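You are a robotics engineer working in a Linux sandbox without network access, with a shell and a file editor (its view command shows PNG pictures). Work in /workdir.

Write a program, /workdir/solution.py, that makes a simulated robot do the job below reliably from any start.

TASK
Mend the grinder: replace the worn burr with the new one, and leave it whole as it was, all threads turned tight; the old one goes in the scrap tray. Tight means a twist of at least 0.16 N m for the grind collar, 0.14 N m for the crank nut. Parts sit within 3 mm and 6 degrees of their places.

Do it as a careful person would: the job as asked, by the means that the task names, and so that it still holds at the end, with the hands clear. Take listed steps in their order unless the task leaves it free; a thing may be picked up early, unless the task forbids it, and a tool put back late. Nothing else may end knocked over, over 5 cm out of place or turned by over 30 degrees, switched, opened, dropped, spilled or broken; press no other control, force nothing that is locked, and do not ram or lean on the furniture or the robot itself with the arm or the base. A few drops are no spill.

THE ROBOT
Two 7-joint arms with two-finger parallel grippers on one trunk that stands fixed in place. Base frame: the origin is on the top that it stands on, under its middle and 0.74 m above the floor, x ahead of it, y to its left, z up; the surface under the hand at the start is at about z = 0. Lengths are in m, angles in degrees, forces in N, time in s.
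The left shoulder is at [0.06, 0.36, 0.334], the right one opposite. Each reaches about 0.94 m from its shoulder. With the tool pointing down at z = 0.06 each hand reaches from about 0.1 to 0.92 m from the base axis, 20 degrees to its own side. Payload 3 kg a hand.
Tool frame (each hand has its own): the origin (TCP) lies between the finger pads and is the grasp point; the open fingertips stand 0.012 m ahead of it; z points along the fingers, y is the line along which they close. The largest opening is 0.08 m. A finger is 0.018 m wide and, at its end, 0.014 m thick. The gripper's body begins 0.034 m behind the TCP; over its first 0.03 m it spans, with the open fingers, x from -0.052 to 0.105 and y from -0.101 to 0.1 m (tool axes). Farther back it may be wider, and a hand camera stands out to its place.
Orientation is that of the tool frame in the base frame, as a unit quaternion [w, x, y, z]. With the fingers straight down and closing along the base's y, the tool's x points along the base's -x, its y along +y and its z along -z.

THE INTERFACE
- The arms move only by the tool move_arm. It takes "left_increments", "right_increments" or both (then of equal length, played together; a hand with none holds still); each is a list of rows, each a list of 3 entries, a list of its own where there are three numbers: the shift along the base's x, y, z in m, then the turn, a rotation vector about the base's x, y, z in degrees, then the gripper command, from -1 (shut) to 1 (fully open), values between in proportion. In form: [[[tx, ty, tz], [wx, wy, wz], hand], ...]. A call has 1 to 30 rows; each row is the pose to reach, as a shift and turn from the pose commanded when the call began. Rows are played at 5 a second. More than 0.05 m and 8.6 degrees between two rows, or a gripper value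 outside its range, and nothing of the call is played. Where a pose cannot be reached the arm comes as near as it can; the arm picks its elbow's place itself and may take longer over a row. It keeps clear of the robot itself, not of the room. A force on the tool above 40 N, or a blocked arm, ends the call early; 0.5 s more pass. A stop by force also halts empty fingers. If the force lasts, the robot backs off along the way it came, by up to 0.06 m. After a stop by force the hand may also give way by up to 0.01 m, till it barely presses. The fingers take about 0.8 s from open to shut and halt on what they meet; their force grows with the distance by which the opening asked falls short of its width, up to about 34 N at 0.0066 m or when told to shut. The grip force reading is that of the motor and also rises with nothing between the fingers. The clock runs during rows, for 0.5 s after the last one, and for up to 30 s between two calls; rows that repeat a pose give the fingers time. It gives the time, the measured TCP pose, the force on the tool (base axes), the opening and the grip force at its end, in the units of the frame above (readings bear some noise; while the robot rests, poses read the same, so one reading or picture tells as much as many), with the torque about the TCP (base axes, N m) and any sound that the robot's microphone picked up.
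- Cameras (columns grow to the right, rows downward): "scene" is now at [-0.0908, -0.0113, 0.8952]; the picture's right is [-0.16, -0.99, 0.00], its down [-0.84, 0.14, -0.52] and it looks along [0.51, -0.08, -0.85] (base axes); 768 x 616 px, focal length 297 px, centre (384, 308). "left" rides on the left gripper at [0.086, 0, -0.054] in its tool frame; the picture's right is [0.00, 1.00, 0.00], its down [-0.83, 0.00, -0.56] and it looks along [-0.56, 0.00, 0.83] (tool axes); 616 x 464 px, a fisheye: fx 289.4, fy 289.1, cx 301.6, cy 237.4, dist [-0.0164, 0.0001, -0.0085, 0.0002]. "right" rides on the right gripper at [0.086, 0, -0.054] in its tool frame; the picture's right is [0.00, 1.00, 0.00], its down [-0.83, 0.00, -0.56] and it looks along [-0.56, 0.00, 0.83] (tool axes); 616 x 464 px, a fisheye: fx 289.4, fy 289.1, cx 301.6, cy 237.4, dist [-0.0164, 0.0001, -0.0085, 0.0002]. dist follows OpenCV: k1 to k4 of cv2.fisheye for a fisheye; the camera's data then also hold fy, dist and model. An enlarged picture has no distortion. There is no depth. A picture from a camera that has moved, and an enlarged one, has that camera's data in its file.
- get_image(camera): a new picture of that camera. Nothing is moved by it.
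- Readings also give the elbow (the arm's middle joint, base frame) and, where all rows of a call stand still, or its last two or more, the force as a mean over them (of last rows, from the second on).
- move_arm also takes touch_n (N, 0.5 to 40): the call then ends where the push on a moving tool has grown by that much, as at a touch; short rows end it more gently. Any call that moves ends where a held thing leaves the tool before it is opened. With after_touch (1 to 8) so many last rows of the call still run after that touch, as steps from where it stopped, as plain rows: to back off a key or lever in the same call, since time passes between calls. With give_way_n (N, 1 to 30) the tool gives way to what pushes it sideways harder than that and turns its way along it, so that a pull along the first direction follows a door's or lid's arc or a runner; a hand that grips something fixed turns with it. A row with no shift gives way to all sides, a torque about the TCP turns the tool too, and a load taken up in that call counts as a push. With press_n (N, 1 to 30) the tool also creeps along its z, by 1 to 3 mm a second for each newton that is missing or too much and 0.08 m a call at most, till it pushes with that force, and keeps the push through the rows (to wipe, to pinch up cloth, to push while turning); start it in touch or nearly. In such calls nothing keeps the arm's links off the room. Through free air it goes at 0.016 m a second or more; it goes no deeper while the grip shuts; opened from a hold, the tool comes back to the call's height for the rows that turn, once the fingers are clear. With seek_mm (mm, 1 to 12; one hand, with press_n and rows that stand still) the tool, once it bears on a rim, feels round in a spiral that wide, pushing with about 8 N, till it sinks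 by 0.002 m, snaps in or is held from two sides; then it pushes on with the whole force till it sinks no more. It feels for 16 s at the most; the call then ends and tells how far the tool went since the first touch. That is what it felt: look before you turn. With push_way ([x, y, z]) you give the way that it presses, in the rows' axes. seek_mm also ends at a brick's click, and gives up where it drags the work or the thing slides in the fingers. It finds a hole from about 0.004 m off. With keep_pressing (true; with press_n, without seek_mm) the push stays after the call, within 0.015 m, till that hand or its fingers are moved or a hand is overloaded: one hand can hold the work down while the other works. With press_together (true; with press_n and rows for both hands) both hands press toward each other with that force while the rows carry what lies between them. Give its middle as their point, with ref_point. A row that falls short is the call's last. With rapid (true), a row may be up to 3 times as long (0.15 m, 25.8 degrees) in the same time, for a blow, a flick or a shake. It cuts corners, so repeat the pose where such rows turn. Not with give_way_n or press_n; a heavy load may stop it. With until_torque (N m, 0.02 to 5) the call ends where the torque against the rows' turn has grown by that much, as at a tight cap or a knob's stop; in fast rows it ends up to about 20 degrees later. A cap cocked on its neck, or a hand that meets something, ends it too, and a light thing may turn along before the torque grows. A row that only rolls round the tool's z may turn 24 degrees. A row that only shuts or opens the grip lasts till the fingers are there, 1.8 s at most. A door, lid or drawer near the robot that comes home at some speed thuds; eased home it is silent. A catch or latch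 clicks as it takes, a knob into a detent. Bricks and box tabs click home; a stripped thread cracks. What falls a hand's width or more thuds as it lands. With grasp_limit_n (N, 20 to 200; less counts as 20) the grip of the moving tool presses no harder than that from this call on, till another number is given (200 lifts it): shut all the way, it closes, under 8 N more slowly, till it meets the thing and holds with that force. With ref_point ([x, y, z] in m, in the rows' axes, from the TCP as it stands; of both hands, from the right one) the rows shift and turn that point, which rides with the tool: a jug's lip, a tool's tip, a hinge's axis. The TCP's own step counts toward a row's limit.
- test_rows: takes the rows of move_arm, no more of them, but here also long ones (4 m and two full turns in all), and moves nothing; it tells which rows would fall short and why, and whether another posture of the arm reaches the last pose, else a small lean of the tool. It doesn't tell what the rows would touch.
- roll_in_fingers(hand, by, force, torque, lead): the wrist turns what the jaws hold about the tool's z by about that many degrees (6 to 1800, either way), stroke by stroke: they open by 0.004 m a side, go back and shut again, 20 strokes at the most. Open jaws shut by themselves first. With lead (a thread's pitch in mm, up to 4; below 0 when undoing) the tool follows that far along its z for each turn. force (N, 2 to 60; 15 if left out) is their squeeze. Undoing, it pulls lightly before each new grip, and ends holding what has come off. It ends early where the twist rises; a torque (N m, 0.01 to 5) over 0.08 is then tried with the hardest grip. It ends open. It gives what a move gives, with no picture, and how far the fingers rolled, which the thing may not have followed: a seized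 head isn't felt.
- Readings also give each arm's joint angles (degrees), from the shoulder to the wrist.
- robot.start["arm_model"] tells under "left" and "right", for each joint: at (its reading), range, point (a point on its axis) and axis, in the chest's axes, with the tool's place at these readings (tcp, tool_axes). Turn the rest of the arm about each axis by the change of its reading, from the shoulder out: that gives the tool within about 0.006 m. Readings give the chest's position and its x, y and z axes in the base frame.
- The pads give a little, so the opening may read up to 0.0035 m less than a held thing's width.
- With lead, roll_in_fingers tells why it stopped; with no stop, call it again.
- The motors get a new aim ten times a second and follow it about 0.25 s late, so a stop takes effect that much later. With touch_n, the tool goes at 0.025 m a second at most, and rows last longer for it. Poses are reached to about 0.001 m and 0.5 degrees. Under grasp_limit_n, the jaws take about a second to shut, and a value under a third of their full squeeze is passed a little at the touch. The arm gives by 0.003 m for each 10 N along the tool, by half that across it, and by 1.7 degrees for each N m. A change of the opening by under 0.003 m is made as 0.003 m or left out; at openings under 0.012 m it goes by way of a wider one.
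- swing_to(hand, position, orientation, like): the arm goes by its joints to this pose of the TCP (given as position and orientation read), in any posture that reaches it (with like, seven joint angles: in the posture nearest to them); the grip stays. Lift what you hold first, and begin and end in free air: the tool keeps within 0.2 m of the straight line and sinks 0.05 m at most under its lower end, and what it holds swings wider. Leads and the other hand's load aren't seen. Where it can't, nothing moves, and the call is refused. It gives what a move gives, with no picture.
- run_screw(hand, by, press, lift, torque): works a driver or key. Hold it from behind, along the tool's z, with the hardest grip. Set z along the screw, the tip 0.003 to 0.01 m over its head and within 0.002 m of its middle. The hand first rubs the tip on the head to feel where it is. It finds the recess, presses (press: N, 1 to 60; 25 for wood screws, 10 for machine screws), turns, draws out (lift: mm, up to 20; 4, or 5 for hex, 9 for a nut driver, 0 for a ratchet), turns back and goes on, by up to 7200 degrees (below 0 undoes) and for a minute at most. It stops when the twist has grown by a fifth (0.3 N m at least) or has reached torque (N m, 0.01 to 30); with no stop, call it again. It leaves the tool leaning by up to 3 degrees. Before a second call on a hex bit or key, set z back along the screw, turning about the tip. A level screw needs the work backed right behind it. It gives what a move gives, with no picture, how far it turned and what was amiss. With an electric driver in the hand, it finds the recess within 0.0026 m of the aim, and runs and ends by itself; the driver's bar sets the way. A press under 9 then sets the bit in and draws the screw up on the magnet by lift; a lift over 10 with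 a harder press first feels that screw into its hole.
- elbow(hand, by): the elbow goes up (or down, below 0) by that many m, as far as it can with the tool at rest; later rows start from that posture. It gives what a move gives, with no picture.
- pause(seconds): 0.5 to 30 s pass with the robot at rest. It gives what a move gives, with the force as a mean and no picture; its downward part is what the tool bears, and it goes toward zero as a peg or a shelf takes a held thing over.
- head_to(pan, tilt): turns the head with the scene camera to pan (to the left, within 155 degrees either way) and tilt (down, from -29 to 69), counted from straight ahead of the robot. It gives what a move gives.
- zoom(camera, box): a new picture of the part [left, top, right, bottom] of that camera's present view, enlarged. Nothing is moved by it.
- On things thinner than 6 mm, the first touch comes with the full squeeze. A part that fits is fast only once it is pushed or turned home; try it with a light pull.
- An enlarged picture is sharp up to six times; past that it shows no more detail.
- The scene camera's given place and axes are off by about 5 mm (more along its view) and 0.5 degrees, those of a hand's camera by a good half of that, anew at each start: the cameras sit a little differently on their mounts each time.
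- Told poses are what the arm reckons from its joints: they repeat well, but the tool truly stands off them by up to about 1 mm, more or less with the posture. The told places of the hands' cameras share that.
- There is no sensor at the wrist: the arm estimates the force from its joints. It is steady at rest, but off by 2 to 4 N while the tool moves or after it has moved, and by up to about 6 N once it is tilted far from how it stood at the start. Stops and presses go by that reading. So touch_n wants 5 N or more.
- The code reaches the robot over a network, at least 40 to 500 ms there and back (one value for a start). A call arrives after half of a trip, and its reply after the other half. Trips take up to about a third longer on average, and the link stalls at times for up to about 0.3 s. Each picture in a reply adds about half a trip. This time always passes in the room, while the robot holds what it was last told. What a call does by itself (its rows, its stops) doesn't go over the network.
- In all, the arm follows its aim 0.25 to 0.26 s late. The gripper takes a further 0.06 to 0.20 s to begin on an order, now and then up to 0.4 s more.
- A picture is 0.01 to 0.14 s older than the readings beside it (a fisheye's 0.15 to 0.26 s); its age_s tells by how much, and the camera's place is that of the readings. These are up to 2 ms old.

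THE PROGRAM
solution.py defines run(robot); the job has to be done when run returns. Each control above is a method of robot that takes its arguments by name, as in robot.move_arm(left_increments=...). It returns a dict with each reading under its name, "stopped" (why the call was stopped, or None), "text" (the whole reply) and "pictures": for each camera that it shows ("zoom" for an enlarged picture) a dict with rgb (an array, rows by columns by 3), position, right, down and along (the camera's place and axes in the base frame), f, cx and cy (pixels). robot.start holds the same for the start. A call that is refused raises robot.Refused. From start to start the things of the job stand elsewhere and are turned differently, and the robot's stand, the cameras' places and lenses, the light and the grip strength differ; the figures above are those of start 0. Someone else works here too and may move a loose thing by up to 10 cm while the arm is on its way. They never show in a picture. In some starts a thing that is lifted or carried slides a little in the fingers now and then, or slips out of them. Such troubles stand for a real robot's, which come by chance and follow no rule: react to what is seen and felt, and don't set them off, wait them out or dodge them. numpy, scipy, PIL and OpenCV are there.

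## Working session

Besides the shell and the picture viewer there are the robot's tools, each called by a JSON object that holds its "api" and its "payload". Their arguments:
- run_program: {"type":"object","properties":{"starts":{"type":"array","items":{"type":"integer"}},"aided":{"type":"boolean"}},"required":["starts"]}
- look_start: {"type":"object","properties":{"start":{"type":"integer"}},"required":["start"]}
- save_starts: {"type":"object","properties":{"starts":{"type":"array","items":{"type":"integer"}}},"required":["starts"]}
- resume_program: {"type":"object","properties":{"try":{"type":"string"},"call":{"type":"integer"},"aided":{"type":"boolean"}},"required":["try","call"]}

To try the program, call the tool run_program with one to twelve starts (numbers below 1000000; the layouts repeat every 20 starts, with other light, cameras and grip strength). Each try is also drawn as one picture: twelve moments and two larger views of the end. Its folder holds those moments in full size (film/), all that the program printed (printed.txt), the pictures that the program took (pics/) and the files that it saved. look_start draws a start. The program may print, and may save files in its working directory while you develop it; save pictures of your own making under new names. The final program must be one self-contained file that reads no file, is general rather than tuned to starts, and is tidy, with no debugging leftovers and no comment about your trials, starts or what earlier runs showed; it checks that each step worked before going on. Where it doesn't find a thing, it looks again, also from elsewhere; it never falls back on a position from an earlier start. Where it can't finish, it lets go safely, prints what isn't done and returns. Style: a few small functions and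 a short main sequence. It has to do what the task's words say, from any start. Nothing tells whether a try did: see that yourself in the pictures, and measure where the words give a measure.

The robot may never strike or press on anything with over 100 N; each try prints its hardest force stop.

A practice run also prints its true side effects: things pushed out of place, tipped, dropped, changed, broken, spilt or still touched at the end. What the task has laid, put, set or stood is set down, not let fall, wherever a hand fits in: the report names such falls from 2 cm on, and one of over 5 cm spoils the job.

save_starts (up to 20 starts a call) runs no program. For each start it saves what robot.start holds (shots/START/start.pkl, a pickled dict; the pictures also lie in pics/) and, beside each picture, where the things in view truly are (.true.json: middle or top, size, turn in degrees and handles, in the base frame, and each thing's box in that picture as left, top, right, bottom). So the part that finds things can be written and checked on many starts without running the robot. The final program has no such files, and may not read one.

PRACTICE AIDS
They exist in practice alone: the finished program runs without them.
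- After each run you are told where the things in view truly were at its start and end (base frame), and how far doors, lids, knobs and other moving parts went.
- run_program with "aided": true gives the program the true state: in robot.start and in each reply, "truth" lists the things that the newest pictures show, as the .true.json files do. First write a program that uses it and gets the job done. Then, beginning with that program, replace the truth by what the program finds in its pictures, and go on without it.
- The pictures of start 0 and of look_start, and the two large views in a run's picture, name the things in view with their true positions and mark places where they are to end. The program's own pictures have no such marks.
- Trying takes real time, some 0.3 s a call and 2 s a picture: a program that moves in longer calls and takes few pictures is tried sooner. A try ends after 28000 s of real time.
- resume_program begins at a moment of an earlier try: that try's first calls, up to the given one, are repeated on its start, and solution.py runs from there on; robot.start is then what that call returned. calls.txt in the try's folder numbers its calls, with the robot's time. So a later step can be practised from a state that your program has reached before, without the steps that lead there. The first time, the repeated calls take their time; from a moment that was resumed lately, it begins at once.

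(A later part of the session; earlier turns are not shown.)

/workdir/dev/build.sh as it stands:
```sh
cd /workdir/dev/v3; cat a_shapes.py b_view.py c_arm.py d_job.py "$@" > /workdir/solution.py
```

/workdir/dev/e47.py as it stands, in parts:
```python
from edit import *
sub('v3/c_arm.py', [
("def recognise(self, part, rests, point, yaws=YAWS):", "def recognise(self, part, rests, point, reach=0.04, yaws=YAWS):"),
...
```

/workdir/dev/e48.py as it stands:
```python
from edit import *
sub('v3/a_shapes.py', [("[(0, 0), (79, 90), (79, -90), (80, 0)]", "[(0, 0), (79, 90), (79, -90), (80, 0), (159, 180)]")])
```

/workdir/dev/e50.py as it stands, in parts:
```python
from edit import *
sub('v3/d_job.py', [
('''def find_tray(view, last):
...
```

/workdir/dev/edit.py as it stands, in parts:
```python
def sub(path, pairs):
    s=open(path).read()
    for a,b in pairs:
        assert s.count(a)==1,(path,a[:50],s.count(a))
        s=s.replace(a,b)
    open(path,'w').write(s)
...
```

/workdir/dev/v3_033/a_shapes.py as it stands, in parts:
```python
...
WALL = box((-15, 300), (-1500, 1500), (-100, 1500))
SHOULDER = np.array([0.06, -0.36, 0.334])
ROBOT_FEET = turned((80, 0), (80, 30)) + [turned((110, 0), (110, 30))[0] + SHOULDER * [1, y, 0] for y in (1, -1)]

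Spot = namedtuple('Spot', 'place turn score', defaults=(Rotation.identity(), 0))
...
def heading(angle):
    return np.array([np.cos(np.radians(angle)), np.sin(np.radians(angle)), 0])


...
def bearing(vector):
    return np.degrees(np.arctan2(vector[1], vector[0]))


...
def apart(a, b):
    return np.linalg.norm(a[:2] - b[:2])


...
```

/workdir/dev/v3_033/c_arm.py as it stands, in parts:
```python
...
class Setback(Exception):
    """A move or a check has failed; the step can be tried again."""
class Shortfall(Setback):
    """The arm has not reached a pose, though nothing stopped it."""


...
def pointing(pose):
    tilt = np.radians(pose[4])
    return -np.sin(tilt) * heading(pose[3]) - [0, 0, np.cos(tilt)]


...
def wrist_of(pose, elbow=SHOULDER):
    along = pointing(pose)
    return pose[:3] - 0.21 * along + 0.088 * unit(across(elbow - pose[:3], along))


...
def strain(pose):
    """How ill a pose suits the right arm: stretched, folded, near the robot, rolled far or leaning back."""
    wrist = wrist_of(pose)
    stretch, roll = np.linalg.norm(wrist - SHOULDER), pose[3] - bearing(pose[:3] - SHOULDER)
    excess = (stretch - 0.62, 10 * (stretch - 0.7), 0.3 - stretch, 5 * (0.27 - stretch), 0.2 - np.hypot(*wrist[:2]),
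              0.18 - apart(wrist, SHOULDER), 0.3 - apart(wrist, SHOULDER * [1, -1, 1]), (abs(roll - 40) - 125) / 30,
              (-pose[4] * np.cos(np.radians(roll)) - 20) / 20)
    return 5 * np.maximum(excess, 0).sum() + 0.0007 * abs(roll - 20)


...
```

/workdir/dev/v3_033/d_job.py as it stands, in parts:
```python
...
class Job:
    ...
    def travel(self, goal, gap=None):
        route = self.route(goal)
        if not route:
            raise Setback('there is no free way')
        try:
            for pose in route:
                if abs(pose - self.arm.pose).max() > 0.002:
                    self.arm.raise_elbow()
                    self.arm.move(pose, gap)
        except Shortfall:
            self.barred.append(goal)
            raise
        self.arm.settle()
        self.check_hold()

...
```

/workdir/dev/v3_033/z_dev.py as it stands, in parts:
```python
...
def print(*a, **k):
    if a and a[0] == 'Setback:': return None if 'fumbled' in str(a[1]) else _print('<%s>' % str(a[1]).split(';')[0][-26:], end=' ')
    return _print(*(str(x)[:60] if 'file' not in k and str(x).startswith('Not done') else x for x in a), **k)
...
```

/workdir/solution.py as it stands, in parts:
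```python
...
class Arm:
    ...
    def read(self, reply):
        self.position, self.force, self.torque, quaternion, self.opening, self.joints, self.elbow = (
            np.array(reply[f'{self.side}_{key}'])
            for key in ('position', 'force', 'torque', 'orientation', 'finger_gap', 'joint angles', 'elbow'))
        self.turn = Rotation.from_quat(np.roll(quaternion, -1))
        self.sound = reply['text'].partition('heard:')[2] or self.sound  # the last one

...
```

```bash
cd /workdir/dev; cat > e51.py <<'EOF'
from edit import *
sub('v3/c_arm.py',[('''    wrist = wrist_of(pose)
    stretch, roll = np.linalg.norm(wrist - SHOULDER), pose[3] - bearing(pose[:3] - SHOULDER)
    excess = (stretch - 0.62, 10 * (stretch - 0.7), 0.3 - stretch, 5 * (0.27 - stretch), 0.2 - np.hypot(*wrist[:2]),
              0.18 - apart(wrist, SHOULDER), 0.3 - apart(wrist, SHOULDER * [1, -1, 1]), (abs(roll - 40) - 125) / 30,
              (-pose[4] * np.cos(np.radians(roll)) - 20) / 20)
''','''    wrist, palm, side = wrist_of(pose), pose[:3] - 0.1 * pointing(pose), 0.1 * heading(pose[3] + 90)
    stretch, roll = np.linalg.norm(wrist - SHOULDER), pose[3] - bearing(pose[:3] - SHOULDER)
    excess = (stretch - 0.62, 10 * (stretch - 0.7), 0.3 - stretch, 5 * (0.27 - stretch), 0.2 - np.hypot(*wrist[:2]),
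              0.18 - apart(wrist, SHOULDER), 0.3 - apart(wrist, LEFT_SHOULDER),
              2 * (0.2 - min(apart(palm + side, LEFT_SHOULDER), apart(palm - side, LEFT_SHOULDER))),
              (abs(roll - 40) - 125) / 30, (-pose[4] * np.cos(np.radians(roll)) - 20) / 20)
''')])
sub('v3/a_shapes.py',[('''SHOULDER = np.array([0.06, -0.36, 0.334])
''','''SHOULDER, LEFT_SHOULDER = np.array([[0.06, -0.36, 0.334], [0.06, 0.36, 0.334]])
''')])
sub('v3/d_job.py',[('''        if not route:
            raise Setback('there is no free way')
        try:
''','''        try:
            if not route:
                raise Shortfall('there is no free way')
''')])
sub('v3/c_arm.py',[('"""The arm has not reached a pose, though nothing stopped it."""','"""The arm does not get to a pose, though nothing has stopped it."""')])
EOF
python e51.py; time python t55.py 0 > /tmp/after.txt; diff /tmp/before.txt /tmp/after.txt | grep '^>' 
```

```text
> 1 0 ok 13.6 0.188 [0.26, 0.14, 0.1, 60.0, 22.5] 239,130,90 334,-284,56 382,-162,72 144,57,19 215,227,-5 168,-138,64 441,250,170
> 2 0 ok 13.1 0.188 [0.26, 0.14, 0.1, 60.0, 22.5] 239,130,90 215,-211,84 549,57,60 310,-308,32 144,57,19 168,-138,64 527,251,160
> 3 0 ok 14.6 0.200 [0.17, 0.13, 0.22, 10.0, 45.0] 501,-41,56 168,32,55 572,-89,28 168,130,-2 596,32,136 215,-503,-63 402,139,160
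> 4 0 ok 14.0 0.198 [0.14, 0.08, 0.24, 20.0, 45.0] 549,130,65 191,-162,76 239,-41,61 310,-186,115 263,-357,21 144,81,19 314,265,-10
> 6 0 ok 16.3 0.191 [0.2, 0.11, 0.07, 29.29, 35.36] 549,105,64 239,-527,-23 215,178,154 263,-308,54 287,-600,-27 120,81,2 365,181,-10
> 7 0 ok 16.7 0.256 [0.29, 0.07, 0.15, 56.92, 45.0] 430,81,90 549,8,117 525,81,64 239,-503,-39 120,-600,-56 287,-600,-47 355,250,-20
> 10 0 ok 17.3 0.253 [0.27, 0.05, 0.15, 65.0, 45.0] 477,154,91 287,-405,-51 382,-551,-11 263,-235,92 239,-503,-19 549,57,120 371,292,-20
> 11 0 ok 14.9 0.258 [0.29, 0.1, 0.3, 43.85, 45.0] 453,32,65 263,-308,54 477,-41,57 549,57,120 191,-527,-32 525,178,149 322,268,-10
> 12 0 ok 12.6 0.207 [0.19, 0.08, 0.24, 33.41, 45.0] 596,32,56 215,-16,86 406,-211,63 263,-259,26 191,81,33 572,105,142 368,233,-20
> 13 0 ok 15.8 0.209 [0.26, 0.11, 0.24, 60.0, 45.0] 263,105,86 263,203,10 215,32,88 596,-114,105 215,-527,-47 120,-600,-76 450,61,90 168,-41,51
> 14 0 ok 12.9 0.202 [0.29, 0.15, 0.07, 58.18, 20.45] 525,-16,56 191,154,-4 287,154,46 525,-138,66 620,-41,110 215,251,-4 446,170,160
> 15 0 ok 13.0 0.206 [0.17, 0.13, 0.15, 8.0, 45.0] 453,-41,59 406,32,69 382,130,77 525,-114,88 501,57,123 477,178,152 161,146,0
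> 16 0 ok 16.5 0.193 [0.22, 0.15, 0.3, 30.0, 45.0] 406,130,75 477,8,81 501,105,67 358,227,-17 168,-551,-41 263,-600,-70 199,232,0 406,57,90
> 17 0 ok 13.6 0.208 [0.19, 0.06, 0.22, 60.0, 45.0] 310,57,79 215,-41,84 310,154,84 287,-332,27 191,57,52 215,-503,-23 513,117,130
> 18 0 ok 15.7 0.182 [0.24, 0.13, 0.07, 56.67, 30.0] 430,81,90 549,8,117 239,130,70 525,105,145 239,-503,-19 334,-527,-51 343,283,-10
real	2m22.381s
user	4m41.322s
sys	0m0.206s
```

```bash
cd /workdir/dev; sed -i 's/2 \* (0.2 - min(apart(palm/2 * (0.19 - min(apart(palm/' v3/c_arm.py; python t55.py 0 > /tmp/after.txt; diff /tmp/before.txt /tmp/after.txt | grep '^>' 
```

```text
> 3 0 ok 14.6 0.200 [0.17, 0.13, 0.22, 10.0, 45.0] 501,-41,56 168,32,55 572,-89,28 168,130,-2 596,32,136 215,-503,-63 402,139,160
> 4 0 ok 14.0 0.198 [0.14, 0.08, 0.24, 20.0, 45.0] 549,130,65 191,-162,76 239,-41,61 310,-186,115 263,-357,21 144,81,19 314,265,-10
> 6 0 ok 16.4 0.179 [0.2, 0.13, 0.07, 33.33, 37.5] 549,105,64 239,-527,-23 215,178,154 263,-308,54 287,-600,-27 120,105,3 365,181,-10
> 7 0 ok 16.7 0.256 [0.29, 0.07, 0.15, 56.92, 45.0] 430,81,90 549,8,117 525,81,64 239,-503,-39 120,-600,-56 287,-600,-47 355,250,-20
> 10 0 ok 17.3 0.253 [0.27, 0.05, 0.15, 65.0, 45.0] 477,154,91 287,-405,-51 382,-551,-11 263,-235,92 239,-503,-19 549,57,120 371,292,-20
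> 11 0 ok 13.8 0.176 [0.17, 0.11, 0.24, 31.69, 45.0] 453,32,65 263,-308,54 477,-41,57 549,57,120 144,154,1 215,-527,-27 322,268,-10
> 12 0 ok 12.6 0.198 [0.19, 0.08, 0.22, 40.0, 45.0] 596,32,56 215,-16,86 406,-211,63 263,-259,26 191,81,33 572,105,142 368,233,-20
> 13 0 ok 14.2 0.182 [0.12, 0.08, 0.24, 22.25, 45.0] 263,105,86 263,203,10 215,32,88 596,-114,105 215,-527,-47 120,81,22 450,61,90 168,-41,51
> 14 0 ok 12.9 0.195 [0.19, 0.15, 0.22, 15.66, 45.0] 525,-16,56 191,154,16 287,154,46 525,-138,66 620,-41,110 215,251,-4 446,170,160
> 15 0 ok 13.0 0.206 [0.17, 0.13, 0.15, 8.0, 45.0] 453,-41,59 406,32,69 382,130,77 525,-114,88 501,57,123 477,178,152 161,146,0
> 17 0 ok 13.6 0.208 [0.19, 0.06, 0.22, 60.0, 45.0] 310,57,79 215,-41,84 310,154,84 287,-332,27 191,57,52 215,-503,-23 513,117,130
> 18 0 ok 15.7 0.182 [0.24, 0.13, 0.07, 56.67, 30.0] 430,81,90 549,8,117 239,130,70 525,105,145 239,-503,-19 334,-527,-51 343,283,-10
```

```bash
cd /workdir; sh dev/build.sh z_dev.py; python -c "import ast;ast.parse(open('solution.py').read())"; awk 'length>120' dev/v3/{a_shapes,b_view,c_arm,d_job}.py
```

```text
(no output)
```

{"api": "run_program", "payload": {"starts": [303,304,306,307,310,311,312,313,314,315,317,318], "aided": true}}

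```text
start 303: the program ran to its end; ended at 940 s after 545 calls; force stops 0; side effects: none; picture: runs/035_start303/film.png
truly, at the start (base frame, m): new burr middle [0.293, -0.278, 0.052], turned 117.0 degrees; hopper cover middle [0.32, -0.1, 0.155], turned -90.0 degrees; grinder crank middle [0.32, -0.138, 0.188], turned -90.0 degrees; grind collar middle [0.32, -0.1, 0.101], turned -90.0 degrees; copper hopper middle [0.32, -0.1, 0.131], turned -90.0 degrees; crank nut middle [0.32, -0.1, 0.189], turned -90.0 degrees; mill scrap top [0.402, 0.139, 0.004], turned -93.0 degrees; leaflet middle [0.511, -0.448, 0.133], turned -103.0 degrees
truly, at the end (base frame, m): new burr middle [0.32, -0.1, 0.128], turned 149.0 degrees; hopper cover middle [0.32, -0.1, 0.155], turned -92.0 degrees; grinder crank middle [0.32, -0.138, 0.188], turned -91.0 degrees; grind collar middle [0.32, -0.1, 0.101], turned -29.0 degrees; copper hopper middle [0.32, -0.1, 0.131], turned -83.0 degrees; crank nut middle [0.32, -0.1, 0.189], turned 39.0 degrees; worn burr middle [0.403, 0.143, 0.056], turned -20.0 degrees; mill scrap top [0.402, 0.139, 0.004], turned -93.0 degrees; scrap tray middle [0.402, 0.139, 0.018], turned -93.0 degrees
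The grinder is mended.

start 304: the program ran to its end; ended at 1109 s after 722 calls; force stops 0; side effects: none; picture: runs/035_start304/film.png
truly, at the start (base frame, m): new burr middle [0.411, -0.182, 0.052], turned 151.0 degrees; hopper cover middle [0.37, 0.05, 0.155], turned -90.0 degrees; grinder crank middle [0.37, 0.012, 0.188], turned -90.0 degrees; grind collar middle [0.37, 0.05, 0.101], turned -90.0 degrees; copper hopper middle [0.37, 0.05, 0.131], turned -90.0 degrees; crank nut middle [0.37, 0.05, 0.189], turned -90.0 degrees; mill scrap top [0.314, 0.265, 0.004], turned -90.0 degrees; leaflet middle [0.609, -0.265, 0.133], turned -98.0 degrees; scrap tray middle [0.314, 0.265, 0.018], turned -90.0 degrees
truly, at the end (base frame, m): new burr middle [0.37, 0.05, 0.128], turned 157.0 degrees; hopper cover middle [0.37, 0.05, 0.155], turned -110.0 degrees; grinder crank middle [0.373, 0.012, 0.188], turned -85.0 degrees; grind collar middle [0.37, 0.05, 0.101], turned -19.0 degrees; copper hopper middle [0.37, 0.05, 0.131], turned -25.0 degrees; crank nut middle [0.37, 0.05, 0.189], turned 39.0 degrees; worn burr middle [0.315, 0.264, 0.056], turned 171.0 degrees; mill scrap top [0.314, 0.265, 0.004], turned -90.0 degrees; scrap tray middle [0.314, 0.265, 0.018], turned -90.0 degrees
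<oes not face the right way> The grinder is mended.

start 306: the program ran to its end; ended at 871 s after 560 calls; force stops 0; side effects: none; picture: runs/035_start306/film.png
truly, at the start (base frame, m): new burr middle [0.117, -0.19, 0.052], turned -101.0 degrees; hopper cover middle [0.32, -0.05, 0.155], turned -90.0 degrees; grinder crank middle [0.32, -0.088, 0.188], turned -90.0 degrees; grind collar middle [0.32, -0.05, 0.101], turned -90.0 degrees; copper hopper middle [0.32, -0.05, 0.131], turned -90.0 degrees; crank nut middle [0.32, -0.05, 0.189], turned -90.0 degrees; mill scrap top [0.364, 0.181, 0.004], turned -118.0 degrees; leaflet middle [0.536, -0.283, 0.133], turned -99.0 degrees
truly, at the end (base frame, m): hopper cover middle [0.32, -0.05, 0.155], turned -37.0 degrees; grinder crank middle [0.32, -0.088, 0.188], turned -91.0 degrees; grind collar middle [0.32, -0.05, 0.101], turned -18.0 degrees; copper hopper middle [0.32, -0.05, 0.131], turned -93.0 degrees; crank nut middle [0.32, -0.05, 0.189], turned 73.0 degrees; worn burr middle [0.364, 0.182, 0.056], turned 172.0 degrees; mill scrap top [0.365, 0.182, 0.004], turned -118.0 degrees; leaflet middle [0.536, -0.283, 0.133], turned -99.0 degrees; scrap tray middle [0.365, 0.182, 0.018], turned -118.0 degrees
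The grinder is mended.

start 307: the program ran to its end; ended at 872 s after 556 calls; force stops 0; side effects: none; picture: runs/035_start307/film.png
truly, at the start (base frame, m): new burr middle [0.275, 0.019, 0.052], turned -39.0 degrees; hopper cover middle [0.32, -0.05, 0.155], turned -90.0 degrees; grinder crank middle [0.32, -0.088, 0.188], turned -90.0 degrees; grind collar middle [0.32, -0.05, 0.101], turned -90.0 degrees; copper hopper middle [0.32, -0.05, 0.131], turned -90.0 degrees; crank nut middle [0.32, -0.05, 0.189], turned -90.0 degrees; worn burr middle [0.32, -0.05, 0.128], turned -90.0 degrees; mill scrap top [0.355, 0.25, 0.004], turned -88.0 degrees; leaflet middle [0.496, -0.336, 0.133], turned -82.0 degrees; scrap tray middle [0.355, 0.25, 0.018], turned -88.0 degrees
truly, at the end (base frame, m): new burr middle [0.32, -0.05, 0.128], turned -30.0 degrees; hopper cover middle [0.32, -0.05, 0.155], turned -89.0 degrees; grinder crank middle [0.321, -0.088, 0.188], turned -89.0 degrees; grind collar middle [0.32, -0.05, 0.101], turned -28.0 degrees; copper hopper middle [0.32, -0.05, 0.131], turned -98.0 degrees; crank nut middle [0.32, -0.05, 0.189], turned 44.0 degrees; worn burr middle [0.353, 0.249, 0.056], turned 161.0 degrees; mill scrap top [0.355, 0.25, 0.004], turned -88.0 degrees; leaflet middle [0.496, -0.336, 0.133], turned -82.0 degrees
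The grinder is mended.

start 310: the program ran to its end; ended at 1062 s after 605 calls; force stops 0; side effects: none; picture: runs/035_start310/film.png
truly, at the start (base frame, m): new burr middle [0.359, 0.065, 0.052], turned -89.0 degrees; hopper cover middle [0.27, 0.05, 0.155], turned -90.0 degrees; grinder crank middle [0.27, 0.012, 0.188], turned -90.0 degrees; grind collar middle [0.27, 0.05, 0.101], turned -90.0 degrees; copper hopper middle [0.27, 0.05, 0.131], turned -90.0 degrees; crank nut middle [0.27, 0.05, 0.189], turned -90.0 degrees; mill scrap top [0.371, 0.292, 0.004], turned -78.0 degrees; leaflet middle [0.505, -0.241, 0.133], turned -76.0 degrees
truly, at the end (base frame, m): new burr middle [0.27, 0.05, 0.128], turned -30.0 degrees; hopper cover middle [0.27, 0.05, 0.155], turned -90.0 degrees; grinder crank middle [0.27, 0.012, 0.188], turned -91.0 degrees; grind collar middle [0.27, 0.05, 0.101], turned -18.0 degrees; copper hopper middle [0.27, 0.05, 0.131], turned -113.0 degrees; crank nut middle [0.27, 0.05, 0.189], turned 64.0 degrees; worn burr middle [0.371, 0.291, 0.056], turned 159.0 degrees; mill scrap top [0.371, 0.292, 0.004], turned -78.0 degrees; scrap tray middle [0.371, 0.292, 0.018], turned -78.0 degrees
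<e held thing left the tool> The grinder is mended.

start 311: the program ran to its end; ended at 1442 s after 1201 calls; force stops 0; side effects: none; picture: runs/035_start311/film.png
truly, at the start (base frame, m): new burr middle [0.339, 0.004, 0.052], turned 167.0 degrees; hopper cover middle [0.27, -0.05, 0.155], turned -90.0 degrees; grinder crank middle [0.27, -0.088, 0.188], turned -90.0 degrees; grind collar middle [0.27, -0.05, 0.101], turned -90.0 degrees; copper hopper middle [0.27, -0.05, 0.131], turned -90.0 degrees; crank nut middle [0.27, -0.05, 0.189], turned -90.0 degrees; mill scrap top [0.322, 0.268, 0.004], turned -80.0 degrees; leaflet middle [0.54, -0.382, 0.133], turned -92.0 degrees
truly, at the end (base frame, m): new burr middle [0.27, -0.05, 0.128], turned -151.0 degrees; hopper cover middle [0.27, -0.05, 0.155], turned -91.0 degrees; grinder crank middle [0.27, -0.088, 0.188], turned -91.0 degrees; grind collar middle [0.27, -0.05, 0.101], turned -23.0 degrees; copper hopper middle [0.27, -0.05, 0.131], turned -93.0 degrees; crank nut middle [0.27, -0.05, 0.189], turned 157.0 degrees; worn burr middle [0.324, 0.268, 0.056], turned 168.0 degrees; mill scrap top [0.322, 0.268, 0.004], turned -80.0 degrees
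<the crank nut has slipped> <e held thing left the tool> <is not between the fingers> <e held thing left the tool> <e held thing left the tool> <e held thing left the tool> The grinder is mended.

start 312: the program ran to its end; ended at 936 s after 624 calls; force stops 0; side effects: none; picture: runs/035_start312/film.png
truly, at the start (base frame, m): new burr middle [0.28, -0.087, 0.052], turned -126.0 degrees; hopper cover middle [0.42, -0.05, 0.155], turned -90.0 degrees; grinder crank middle [0.42, -0.088, 0.188], turned -90.0 degrees; grind collar middle [0.42, -0.05, 0.101], turned -90.0 degrees; copper hopper middle [0.42, -0.05, 0.131], turned -90.0 degrees; crank nut middle [0.42, -0.05, 0.189], turned -90.0 degrees; mill scrap top [0.368, 0.233, 0.004], turned -82.0 degrees; leaflet middle [0.6, -0.373, 0.133], turned -99.0 degrees; scrap tray middle [0.368, 0.233, 0.018], turned -82.0 degrees
truly, at the end (base frame, m): new burr middle [0.42, -0.05, 0.128], turned -90.0 degrees; hopper cover middle [0.421, -0.05, 0.155], turned -76.0 degrees; grinder crank middle [0.421, -0.088, 0.188], turned -90.0 degrees; grind collar middle [0.42, -0.05, 0.101], turned 96.0 degrees; copper hopper middle [0.42, -0.05, 0.131], turned -94.0 degrees; crank nut middle [0.42, -0.05, 0.189], turned 45.0 degrees; worn burr middle [0.368, 0.234, 0.056], turned 160.0 degrees; mill scrap top [0.368, 0.233, 0.004], turned -82.0 degrees; scrap tray middle [0.368, 0.233, 0.018], turned -82.0 degrees
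<e held thing left the tool> The grinder is mended.

start 313: the program ran to its end; ended at 989 s after 605 calls; force stops 0; side effects: none; picture: runs/035_start313/film.png
truly, at the start (base frame, m): new burr middle [0.301, -0.226, 0.052], turned 144.0 degrees; hopper cover middle [0.32, -0.1, 0.155], turned -90.0 degrees; grinder crank middle [0.32, -0.138, 0.188], turned -90.0 degrees; grind collar middle [0.32, -0.1, 0.101], turned -90.0 degrees; copper hopper middle [0.32, -0.1, 0.131], turned -90.0 degrees; crank nut middle [0.32, -0.1, 0.189], turned -90.0 degrees; mill scrap top [0.45, 0.061, 0.004], turned -102.0 degrees; leaflet middle [0.501, -0.396, 0.133], turned -96.0 degrees
truly, at the end (base frame, m): new burr middle [0.32, -0.099, 0.128], turned -150.0 degrees; hopper cover middle [0.32, -0.1, 0.155], turned -91.0 degrees; grinder crank middle [0.321, -0.138, 0.188], turned -90.0 degrees; grind collar middle [0.32, -0.1, 0.101], turned -28.0 degrees; copper hopper middle [0.32, -0.1, 0.131], turned -76.0 degrees; crank nut middle [0.32, -0.1, 0.189], turned 11.0 degrees; worn burr middle [0.451, 0.063, 0.056], turned -81.0 degrees; mill scrap top [0.45, 0.061, 0.004], turned -102.0 degrees; scrap tray middle [0.45, 0.061, 0.018], turned -102.0 degrees; leaflet middle [0.501, -0.396, 0.133], turned -96.0 degrees
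The grinder is mended.

start 314: the program ran to its end; ended at 1139 s after 612 calls; force stops 0; side effects: none; picture: runs/035_start314/film.png
truly, at the start (base frame, m): new burr middle [0.417, -0.034, 0.052], turned -172.0 degrees; hopper cover middle [0.32, -0.05, 0.155], turned -90.0 degrees; grinder crank middle [0.32, -0.088, 0.188], turned -90.0 degrees; grind collar middle [0.32, -0.05, 0.101], turned -90.0 degrees; copper hopper middle [0.32, -0.05, 0.131], turned -90.0 degrees; crank nut middle [0.32, -0.05, 0.189], turned -90.0 degrees; mill scrap top [0.446, 0.17, 0.004], turned -61.0 degrees; leaflet middle [0.503, -0.431, 0.133], turned -89.0 degrees; scrap tray middle [0.446, 0.17, 0.018], turned -61.0 degrees
truly, at the end (base frame, m): new burr middle [0.32, -0.05, 0.128], turned -88.0 degrees; hopper cover middle [0.32, -0.05, 0.155], turned -123.0 degrees; grinder crank middle [0.321, -0.089, 0.188], turned -89.0 degrees; grind collar middle [0.32, -0.05, 0.101], turned -62.0 degrees; copper hopper middle [0.32, -0.05, 0.131], turned -100.0 degrees; crank nut middle [0.32, -0.05, 0.189], turned 54.0 degrees; worn burr middle [0.446, 0.173, 0.056], turned -24.0 degrees; mill scrap top [0.446, 0.17, 0.004], turned -61.0 degrees; scrap tray middle [0.446, 0.17, 0.018], turned -61.0 degrees
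<e held thing left the tool> <e held thing left the tool> The grinder is mended.

start 315: the program ran to its end; ended at 905 s after 590 calls; force stops 0; side effects: none; picture: runs/035_start315/film.png
truly, at the start (base frame, m): new burr middle [0.273, 0.008, 0.052], turned 136.0 degrees; hopper cover middle [0.27, -0.1, 0.155], turned -90.0 degrees; grinder crank middle [0.27, -0.138, 0.188], turned -90.0 degrees; grind collar middle [0.27, -0.1, 0.101], turned -90.0 degrees; copper hopper middle [0.27, -0.1, 0.131], turned -90.0 degrees; crank nut middle [0.27, -0.1, 0.189], turned -90.0 degrees; mill scrap top [0.161, 0.146, 0.004], turned -123.0 degrees; leaflet middle [0.453, -0.446, 0.133], turned -90.0 degrees
truly, at the end (base frame, m): new burr middle [0.27, -0.1, 0.128], turned 150.0 degrees; hopper cover middle [0.27, -0.1, 0.155], turned -91.0 degrees; grinder crank middle [0.27, -0.138, 0.188], turned -91.0 degrees; grind collar middle [0.27, -0.1, 0.101], turned -2.0 degrees; copper hopper middle [0.27, -0.1, 0.131], turned -81.0 degrees; crank nut middle [0.27, -0.1, 0.189], turned 65.0 degrees; worn burr middle [0.161, 0.146, 0.056], turned -180.0 degrees; mill scrap top [0.161, 0.146, 0.004], turned -123.0 degrees; scrap tray middle [0.161, 0.146, 0.018], turned -123.0 degrees
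<is not between the fingers> The grinder is mended.

start 317: the program ran to its end; ended at 1013 s after 732 calls; force stops 0; side effects: none; picture: runs/035_start317/film.png
truly, at the start (base frame, m): new burr middle [0.548, -0.07, 0.052], turned -104.0 degrees; hopper cover middle [0.42, -0.1, 0.155], turned -90.0 degrees; grinder crank middle [0.42, -0.138, 0.188], turned -90.0 degrees; grind collar middle [0.42, -0.1, 0.101], turned -90.0 degrees; copper hopper middle [0.42, -0.1, 0.131], turned -90.0 degrees; crank nut middle [0.42, -0.1, 0.189], turned -90.0 degrees; mill scrap top [0.513, 0.117, 0.004], turned -87.0 degrees; leaflet middle [0.568, -0.471, 0.133], turned -103.0 degrees; scrap tray middle [0.513, 0.117, 0.018], turned -87.0 degrees
truly, at the end (base frame, m): new burr middle [0.42, -0.1, 0.128], turned -90.0 degrees; hopper cover middle [0.42, -0.1, 0.155], turned -149.0 degrees; grinder crank middle [0.421, -0.138, 0.188], turned -90.0 degrees; grind collar middle [0.42, -0.1, 0.101], turned -51.0 degrees; copper hopper middle [0.42, -0.1, 0.131], turned -93.0 degrees; crank nut middle [0.42, -0.1, 0.189], turned 42.0 degrees; worn burr middle [0.512, 0.118, 0.056], turned -52.0 degrees; mill scrap top [0.513, 0.117, 0.004], turned -87.0 degrees; scrap tray middle [0.513, 0.117, 0.018], turned -87.0 degrees
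<e held thing left the tool> <e held thing left the tool> <e held thing left the tool> The grinder is mended.

start 318: the program ran to its end; ended at 1066 s after 741 calls; force stops 0; side effects: none; picture: runs/035_start318/film.png
truly, at the start (base frame, m): new burr middle [0.286, -0.362, 0.052], turned 56.0 degrees; hopper cover middle [0.32, -0.05, 0.155], turned -90.0 degrees; grinder crank middle [0.32, -0.088, 0.188], turned -90.0 degrees; grind collar middle [0.32, -0.05, 0.101], turned -90.0 degrees; copper hopper middle [0.32, -0.05, 0.131], turned -90.0 degrees; crank nut middle [0.32, -0.05, 0.189], turned -90.0 degrees; mill scrap top [0.343, 0.283, 0.004], turned -119.0 degrees; leaflet middle [0.524, -0.351, 0.133], turned -72.0 degrees
truly, at the end (base frame, m): new burr middle [0.32, -0.05, 0.128], turned -151.0 degrees; hopper cover middle [0.32, -0.05, 0.155], turned -111.0 degrees; grinder crank middle [0.32, -0.088, 0.188], turned -91.0 degrees; grind collar middle [0.32, -0.05, 0.101], turned -7.0 degrees; copper hopper middle [0.32, -0.05, 0.131], turned -76.0 degrees; crank nut middle [0.32, -0.05, 0.189], turned 41.0 degrees; worn burr middle [0.342, 0.285, 0.056], turned 171.0 degrees; mill scrap top [0.343, 0.283, 0.004], turned -119.0 degrees
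<e held thing left the tool> <e held thing left the tool> The grinder is mended.
```

```bash
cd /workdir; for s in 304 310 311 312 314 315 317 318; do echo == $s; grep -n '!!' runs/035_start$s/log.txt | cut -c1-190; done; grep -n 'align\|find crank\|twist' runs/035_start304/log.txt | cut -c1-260
```

```text
== 304
198: 822.3 c502 !! confirm crank nut Spot([548.6 129.7   0. ] ypr[-114.9    0.   122.5] 0.00) the arm fell short [0.5497 0.1223 0.2388] [150.  45.]
259:1030.5 c648 !! align crank the crank does not face the right way [0.3705 0.0494 0.234 ] [90. 45.]
== 310
192: 867.6 c494 !! mount crank stopped in row 2 (right hand): the held thing left the tool; the commanded pose is now the measured one [ 0.2872 -0.3808  0.0668] [-45.6442  44.8413]
== 311
41: 190.0 c120 !! park  the crank nut has slipped [0.4534 0.0318 0.0657] [64.9343  0.    ]
42: 190.0 c120 !! remove crank nut the crank nut has slipped [0.4534 0.0318 0.0657] [64.9343  0.    ]
68: 220.1 c155 !! remove crank stopped in row 1 (right hand): the held thing left the tool; the commanded pose is now the measured one [ 0.2698 -0.0499  0.2254] [89.9124 45.0775]
73: 230.6 c163 !! grasp crank the crank is not between the fingers [ 0.2701 -0.0504  0.1845] [90. 45.]
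74: 230.6 c163 !! remove crank the crank is not between the fingers [ 0.2701 -0.0504  0.1845] [90. 45.]
170: 544.3 c392 !! confirm grinding ring Spot([ 262.9 -283.8    0. ] ypr[-119.4    0.  -161.3] 0.00) the grinding ring is not there [ 0.2633 -0.2841  0.0749] [40. 45.]
317: 885.9 c678 !! park  stopped in row 26 (right hand): the held thing left the tool; the commanded pose is now the measured one [ 0.1673 -0.5023  0.3365] [-13.2024  58.9365]
318: 885.9 c678 !! mount crank stopped in row 26 (right hand): the held thing left the tool; the commanded pose is now the measured one [ 0.1673 -0.5023  0.3365] [-13.2024  58.9365]
353: 943.5 c731 !! park  stopped in row 8 (right hand): the held thing left the tool; the commanded pose is now the measured one [ 0.4047 -0.0162  0.0879] [164.4838 -23.8917]
354: 943.5 c731 !! mount crank stopped in row 8 (right hand): the held thing left the tool; the commanded pose is now the measured one [ 0.4047 -0.0162  0.0879] [164.4838 -23.8917]
412:1012.9 c821 !! confirm crank Spot([422.8   4.3  16.4] ypr[-95.1  84.2   4.3] 0.00) the crank is not there [ 0.4105 -0.0167  0.1238] [60. 45.]
512:1164.9 c987 !! mount crank stopped in row 4 (right hand): the held thing left the tool; the commanded pose is now the measured one [ 0.2836 -0.6579  0.2243] [-131.222   45.105]
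== 312
131: 545.0 c359 !! mount grinding ring stopped in row 2 (right hand): the held thing left the tool; the commanded pose is now the measured one [0.1915 0.0812 0.0859] [39.9389 44.8781]
== 314
81: 505.0 c243 !! scrap worn burr stopped in row 4 (right hand): the held thing left the tool; the commanded pose is now the measured one [ 0.3201 -0.0496  0.2527] [90.2731 44.7168]
187: 894.2 c467 !! mount hopper cover stopped in row 4 (right hand): the held thing left the tool; the commanded pose is now the measured one [0.2851 0.1542 0.214 ] [90.0813 -0.405 ]
== 315
201: 770.0 c504 !! grasp crank nut the crank nut is not between the fingers [ 0.4548 -0.0405  0.0156] [60.  0.]
202: 770.0 c504 !! mount crank nut the crank nut is not between the fingers [ 0.4548 -0.0405  0.0156] [60.  0.]
== 317
111: 463.0 c297 !! mount new burr stopped in row 4 (right hand): the held thing left the tool; the commanded pose is now the measured one [ 0.5483 -0.0693  0.2971] [69.9026 44.8822]
205: 637.2 c468 !! mount grind collar stopped in row 2 (right hand): the held thing left the tool; the commanded pose is now the measured one [0.2149 0.0566 0.0808] [59.9004 44.7111]
229: 663.9 c500 !! mount grind collar stopped in row 2 (right hand): the held thing left the tool; the commanded pose is now the measured one [0.2132 0.0641 0.0801] [60.0389 45.3488]
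== 318
140: 532.2 c352 !! confirm grinding ring Spot([ 334.3 -527.     0. ] ypr[128.7   0.    9.9] 0.00) the grinding ring is not there [ 0.3339 -0.5268  0.0751] [-40.  45.]
160: 556.7 c386 !! mount grinding ring stopped in row 1 (right hand): the held thing left the tool; the commanded pose is now the measured one [ 0.2868 -0.5725  0.0916] [-20.2919  45.3371]
283: 910.7 c634 !! mount crank stopped in row 2 (right hand): the held thing left the tool; the commanded pose is now the measured one [0.5488 0.0081 0.0664] [116.9863  45.0326]
18:  61.2 c52    find crank Spot([370.6  49.6 168. ] ypr[0. 0. 0.] 0.00) 0.003 180 -> Spot([370.5  50.2 168. ] ypr[-90.   0.   0.] 0.50) [1.0s] TRUE [[0.37, 0.012, 0.188], -90.0, 3, [0.164, 0.213]]
108: 528.2 c307 >> align new burr
148: 695.5 c389    twist grind collar -> 0.42 [0.0s] 
180: 780.8 c466    find crank Spot([ 191.4 -162.2    0. ] ypr[-103.6    0.   128.2] 0.00) 0.02 15 -> Spot([ 192.  -162.9    0. ] ypr[-104.6    0.   127.2] 0.54) [0.3s] TRUE [[0.182, -0.2, 0.021], -104.0, 2, [-0.003, 0.045]]
187: 804.4 c485 >> align crank
190: 808.0 c491    find crank Spot([370.6  49.6 168. ] ypr[-90.   0.   0.] 0.00) 0.003 30 -> Spot([370.6  49.2 168. ] ypr[-90.   0.   0.] 0.51) [0.3s] TRUE [[0.37, 0.011, 0.188], -90.0, 5, [0.162, 0.214]]
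214: 842.4 c527    find crank nut Spot([548.8 129.5   0. ] ypr[0. 0. 0.] 0.73) 0.02 15 -> Spot([548.1 129.9   0. ] ypr[0. 0. 0.] 0.62) [0.1s] TRUE [[0.548, 0.13, 0.008], -99.0, 0, [0.0, 0.016]]
232: 940.8 c565    twist crank nut -> 0.35 [0.0s] 
233: 944.7 c568 >> align crank
236: 949.3 c574    find crank Spot([370.6  49.6 168. ] ypr[-90.   0.   0.] 0.00) 0.003 30 -> Spot([370.2  50.9 168. ] ypr[-72.5   0.    0. ] 0.45) [0.3s] TRUE [[0.382, 0.014, 0.188], -72.0, 3, [0.163, 0.213]]
241: 966.5 c590    find crank Spot([370.6  49.6 168. ] ypr[-90.   0.   0.] 0.00) 0.003 30 -> Spot([370.3  50.7 168. ] ypr[-79.   0.   0.] 0.45) [0.3s] TRUE [[0.377, 0.013, 0.188], -79.0, 3, [0.163, 0.213]]
246: 984.0 c606    find crank Spot([370.6  49.6 168. ] ypr[-90.   0.   0.] 0.00) 0.003 30 -> Spot([370.9  50.5 168. ] ypr[-86.   0.   0.] 0.44) [0.3s] TRUE [[0.373, 0.012, 0.188], -85.0, 3, [0.163, 0.213]]
251:1000.9 c622    find crank Spot([370.6  49.6 168. ] ypr[-90.   0.   0.] 0.00) 0.003 30 -> Spot([370.9  50.4 168. ] ypr[-85.5   0.    0. ] 0.43) [0.3s] TRUE [[0.373, 0.012, 0.188], -85.0, 3, [0.163, 0.213]]
256:1017.4 c638    find crank Spot([370.6  49.6 168. ] ypr[-90.   0.   0.] 0.00) 0.003 30 -> Spot([370.9  50.4 168. ] ypr[-85.5   0.    0. ] 0.45) [0.2s] TRUE [[0.373, 0.012, 0.188], -85.0, 3, [0.163, 0.213]]
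259:1030.5 c648 !! align crank the crank does not face the right way [0.3705 0.0494 0.234 ] [90. 45.]
261:1034.8 c650 >> align crank
264:1039.3 c657    find crank Spot([370.6  49.6 168. ] ypr[-90.   0.   0.] 0.00) 0.003 30 -> Spot([371.3  50.6 168. ] ypr[-86.   0.   0.] 0.45) [0.3s] TRUE [[0.373, 0.012, 0.188], -85.0, 3, [0.163, 0.213]]
269:1056.3 c673    find crank Spot([370.6  49.6 168. ] ypr[-90.   0.   0.] 0.00) 0.003 30 -> Spot([370.5  50.7 168. ] ypr[-85.5   0.    0. ] 0.44) [0.3s] TRUE [[0.373, 0.012, 0.188], -85.0, 3, [0.163, 0.213]]
274:1072.8 c689    find crank Spot([370.6  49.6 168. ] ypr[-90.   0.   0.] 0.00) 0.003 30 -> Spot([371.1  50.7 168. ] ypr[-86.   0.   0.] 0.43) [0.3s] TRUE [[0.373, 0.012, 0.188], -85.0, 3, [0.163, 0.213]]
279:1089.3 c705    find crank Spot([370.6  49.6 168. ] ypr[-90.   0.   0.] 0.00) 0.003 30 -> Spot([370.2  50.8 168. ] ypr[-85.   0.   0.] 0.44) [0.2s] TRUE [[0.373, 0.012, 0.188], -85.0, 3, [0.163, 0.213]]
284:1106.0 c721    find crank Spot([370.6  49.6 168. ] ypr[-90.   0.   0.] 0.00) 0.003 30 -> Spot([371.3  50.9 168. ] ypr[-86.   0.   0.] 0.44) [0.3s] TRUE [[0.373, 0.012, 0.188], -85.0, 3, [0.163, 0.213]]
```

```bash
cd /workdir; sed -n 183,262p runs/035_start304/log.txt | cut -c1-230 | grep -v ' pic '; echo; for f in runs/03[1-5]_*/log.txt; do python - "$f" <<'EOF'
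import sys,re
s=open(sys.argv[1]).read()
i=s.rfind('twist crank nut')
if i>0: print(sys.argv[1][5:17], re.findall(r'find crank Spot.*TRUE \[\[.*?\], (\S+),',s[i:]), end=' | ')
EOF
done
```

```text
 780.8 c468    choose 0.0435 0.012 -> [0.192, -0.1629, 0.0165, 75.4029, 45.0] [0.2s] 
 789.8 c474      move {'touch_n': 10}  [] [ 0.1918 -0.1628  0.0164] [-1.6  1.5  4. ] Tz 0.3 gap 0.0435
 799.1 c482 >> insert crank
 801.9 c483      move {'touch_n': 6} stopped in row 2 (right hand): the force on the tool changed by as much as  [] [0.3704 0.0497 0.184 ] [-1.2  1.8  3. ] Tz 0.16 gap 0.023
 804.4 c485 >> align crank
 808.0 c491    find crank Spot([370.6  49.6 168. ] ypr[-90.   0.   0.] 0.00) 0.003 30 -> Spot([370.6  49.2 168. ] ypr[-90.   0.   0.] 0.51) [0.3s] TRUE [[0.37, 0.011, 0.188], -90.0, 5, [0.162, 0.214]]
 808.0 c491 >> mount crank nut
 808.0 c491 >> locate crank nut
 808.0 c493    choose 0.044 0.012 -> [0.5486, 0.1297, 0.0605, 150.0, 45.0] [0.1s] 
 813.9 c496      move {}  ['the right forearm leant on something, up to 36 N'] [0.5484 0.1364 0.0685] [0.2 1.1 1.9] Tz 0.03 gap 0.0432
 816.6 c498      move {}  ['the right forearm leant on something, up to 35 N'] [0.5491 0.1352 0.0673] [0.4 2.2 1.6] Tz 0.04 gap 0.0432
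 819.3 c500      move {}  ['the right forearm leant on something, up to 39 N'] [0.5474 0.1366 0.0669] [-0.4  2.   1.1] Tz 0.1 gap 0.0432
 822.3 c502      move {}  ['the right forearm leant on something, up to 39 N'] [0.5497 0.1223 0.2388] [-0.2  2.3  0.7] Tz -0.19 gap 0.0432
 822.3 c502 !! confirm crank nut Spot([548.6 129.7   0. ] ypr[-114.9    0.   122.5] 0.00) the arm fell short [0.5497 0.1223 0.2388] [150.  45.]
 822.3 c504    choose 0.08 0.02 -> [0.55, 0.15, 0.37, 200.0, 20.0] [0.2s] 
 831.5 c513    strays [[549.0, 131.0]]
 831.5 c515    recognise crank nut [0.549, 0.1308, 0.0] -> Spot([547.4 129.5   0. ] ypr[0. 0. 0.] 0.85) [0.2s] TRUE [[0.548, 0.13, 0.008], -99.0, 0, [0.0, 0.016]]
 831.5 c517    recognise crank nut [0.3152, 0.2642, 0.0] -> Spot([323.1 276.2  12. ] ypr[ -53.1   90.  -104. ] 0.27) [0.2s] TRUE [[0.548, 0.13, 0.008], -99.0, 0, [0.0, 0.016]]
 831.5 c519    choose 0.044 0.012 -> [0.5474, 0.1295, 0.0605, 130.0, 25.0] [0.1s] 
 842.4 c525    recognise crank nut [0.5474, 0.1295, 0.0078] 0.02 -> Spot([548.8 129.5   0. ] ypr[0. 0. 0.] 0.73) [0.1s] TRUE [[0.548, 0.13, 0.008], -99.0, 0, [0.0, 0.016]]
 842.4 c527    find crank nut Spot([548.8 129.5   0. ] ypr[0. 0. 0.] 0.73) 0.02 15 -> Spot([548.1 129.9   0. ] ypr[0. 0. 0.] 0.62) [0.1s] TRUE [[0.548, 0.13, 0.008], -99.0, 0, [0.0, 0.016]]
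 842.4 c527    confirm crank nut Spot([547.4 129.5   0. ] ypr[0. 0. 0.] 0.85) -> Spot([548.1 129.9   0. ] ypr[0. 0. 0.] 0.62) [0.4s] 
 842.4 c527 >> grasp crank nut
 842.4 c529    choose 0.044 0.012 -> [0.5481, 0.1299, 0.0155, 70.0, 0.0] [0.1s] 
 853.2 c535      move {'touch_n': 10}  [] [0.5479 0.1303 0.016 ] [1.3 2.1 2.1] Tz 0.16 gap 0.0442
 864.7 c543 >> insert crank nut
 866.7 c544      move {'touch_n': 6} stopped in row 1 (right hand): the force on the tool changed by as much as  [] [0.3701 0.0498 0.203 ] [0.  2.3 2.2] Tz 0.13 gap 0.024
 866.7 c544 >> tighten crank nut
 869.5 c545      move {'until_torque': 0.35}  [] [0.3709 0.0497 0.2022] [-1.8  0.5  4.6] Tz 0.14 gap 0.024
 877.3 c547      move {'until_torque': 0.35}  [] [0.3706 0.0498 0.2007] [0.5 1.6 0.2] Tz 0.12 gap 0.0234
 884.0 c549      move {'until_torque': 0.35}  [] [0.3705 0.0498 0.2004] [-0.9  1.8  1.6] Tz 0.05 gap 0.0243
 891.3 c551      move {'until_torque': 0.35}  [] [0.3706 0.0498 0.1999] [-0.2  2.4 -0.5] Tz 0.13 gap 0.0237
 898.2 c553      move {'until_torque': 0.35}  [] [0.3703 0.0497 0.1991] [-0.9  1.8  1.3] Tz 0.0 gap 0.024
 905.3 c555      move {'until_torque': 0.35}  [] [0.3704 0.0495 0.1984] [0.  1.7 0.3] Tz 0.08 gap 0.0243
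 912.2 c557      move {'until_torque': 0.35}  [] [0.3705 0.0495 0.1979] [ 0.2  2.5 -0.4] Tz 0.12 gap 0.0234
 920.1 c559      move {'until_torque': 0.35}  [] [0.3703 0.0495 0.1972] [ 0.4  2.4 -0.1] Tz 0.06 gap 0.0243
 930.3 c561      move {'until_torque': 0.35}  [] [0.3706 0.0496 0.1964] [0.  0.6 0.7] Tz 0.04 gap 0.024
 937.5 c563      move {'until_torque': 0.35} stopped in row 11 (right hand): the torque grew by the amount asked; the co [] [0.3704 0.0496 0.196 ] [0.3 2.5 1.4] Tz 0.05 gap 0.0234
 940.8 c565    twist crank nut -> 0.35 [0.0s] 
 944.7 c568 >> align crank
 949.3 c574    find crank Spot([370.6  49.6 168. ] ypr[-90.   0.   0.] 0.00) 0.003 30 -> Spot([370.2  50.9 168. ] ypr[-72.5   0.    0. ] 0.45) [0.3s] TRUE [[0.382, 0.014, 0.188], -72.0, 3, [0.163, 0.213]]
 949.3 c574 >> grasp crank
 957.6 c580      move {'touch_n': 10}  [] [0.3704 0.0498 0.1848] [0.1 0.8 4. ] Tz 0.06 gap 0.0438
 966.5 c590    find crank Spot([370.6  49.6 168. ] ypr[-90.   0.   0.] 0.00) 0.003 30 -> Spot([370.3  50.7 168. ] ypr[-79.   0.   0.] 0.45) [0.3s] TRUE [[0.377, 0.013, 0.188], -79.0, 3, [0.163, 0.213]]
 966.5 c590 >> grasp crank
 974.7 c596      move {'touch_n': 10}  [] [0.3702 0.0494 0.1838] [-0.2  1.9  2.8] Tz 0.21 gap 0.0432
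 984.0 c606    find crank Spot([370.6  49.6 168. ] ypr[-90.   0.   0.] 0.00) 0.003 30 -> Spot([370.9  50.5 168. ] ypr[-86.   0.   0.] 0.44) [0.3s] TRUE [[0.373, 0.012, 0.188], -85.0, 3, [0.163, 0.213]]
 984.0 c606 >> grasp crank
 992.0 c612      move {'touch_n': 10}  [] [0.3704 0.0498 0.1849] [0.3 1.  2.7] Tz 0.19 gap 0.0432
1000.9 c622    find crank Spot([370.6  49.6 168. ] ypr[-90.   0.   0.] 0.00) 0.003 30 -> Spot([370.9  50.4 168. ] ypr[-85.5   0.    0. ] 0.43) [0.3s] TRUE [[0.373, 0.012, 0.188], -85.0, 3, [0.163, 0.213]]
1000.9 c622 >> grasp crank
1008.9 c628      move {'touch_n': 10}  [] [0.3711 0.0491 0.1841] [0.  0.4 3.4] Tz 0.2 gap 0.0435
1017.4 c638    find crank Spot([370.6  49.6 168. ] ypr[-90.   0.   0.] 0.00) 0.003 30 -> Spot([370.9  50.4 168. ] ypr[-85.5   0.    0. ] 0.45) [0.2s] TRUE [[0.373, 0.012, 0.188], -85.0, 3, [0.163, 0.213]]
1017.4 c638 >> grasp crank
1025.5 c644      move {'touch_n': 10}  [] [0.3707 0.0494 0.1841] [-0.3  1.   3.2] Tz 0.21 gap 0.0435
1030.5 c648 !! align crank the crank does not face the right way [0.3705 0.0494 0.234 ] [90. 45.]
1030.5 c648 >> free_hand 
1034.8 c650 >> align crank

031_start109 ['-91.0'] | 031_start110 ['-90.0'] | 031_start111 ['-91.0'] | 031_start112 ['-90.0'] | 031_start114 ['-90.0'] | 031_start115 ['-91.0'] | 031_start116 ['-90.0'] | 031_start117 ['-91.0'] | 031_start118 ['-90.0'] | 031_start120 ['-89.0'] | 032_start121 ['-91.0'] | 032_start122 ['-90.0'] | 032_start123 ['-90.0'] | 032_start127 ['-90.0'] | 032_start128 ['-89.0'] | 032_start133 ['-93.0', '-91.0'] | 032_start138 ['-91.0'] | 032_start139 ['-91.0'] | 034_start207 ['-91.0'] | 034_start210 ['-91.0'] | 034_start212 ['-90.0'] | 034_start213 ['-90.0'] | 034_start214 ['-91.0'] | 034_start215 ['-91.0'] | 034_start216 ['-91.0'] | 034_start217 ['-91.0'] | 034_start218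 ['-91.0'] | 034_start219 ['-91.0'] | 034_start236 ['-90.0'] | 035_start303 ['-91.0'] | 035_start304 ['-72.0', '-79.0', '-85.0', '-85.0', '-85.0', '-85.0', '-85.0', '-85.0', '-85.0', '-85.0'] | 035_start306 ['-91.0'] | 035_start307 ['-89.0'] | 035_start310 ['-91.0'] | 035_start311 ['-91.0'] | 035_start312 ['-90.0'] | 035_start313 ['-90.0'] | 035_start314 ['-89.0'] | 035_start315 ['-91.0'] | 035_start317 ['-90.0'] | 035_start318 ['-91.0'] | 
```

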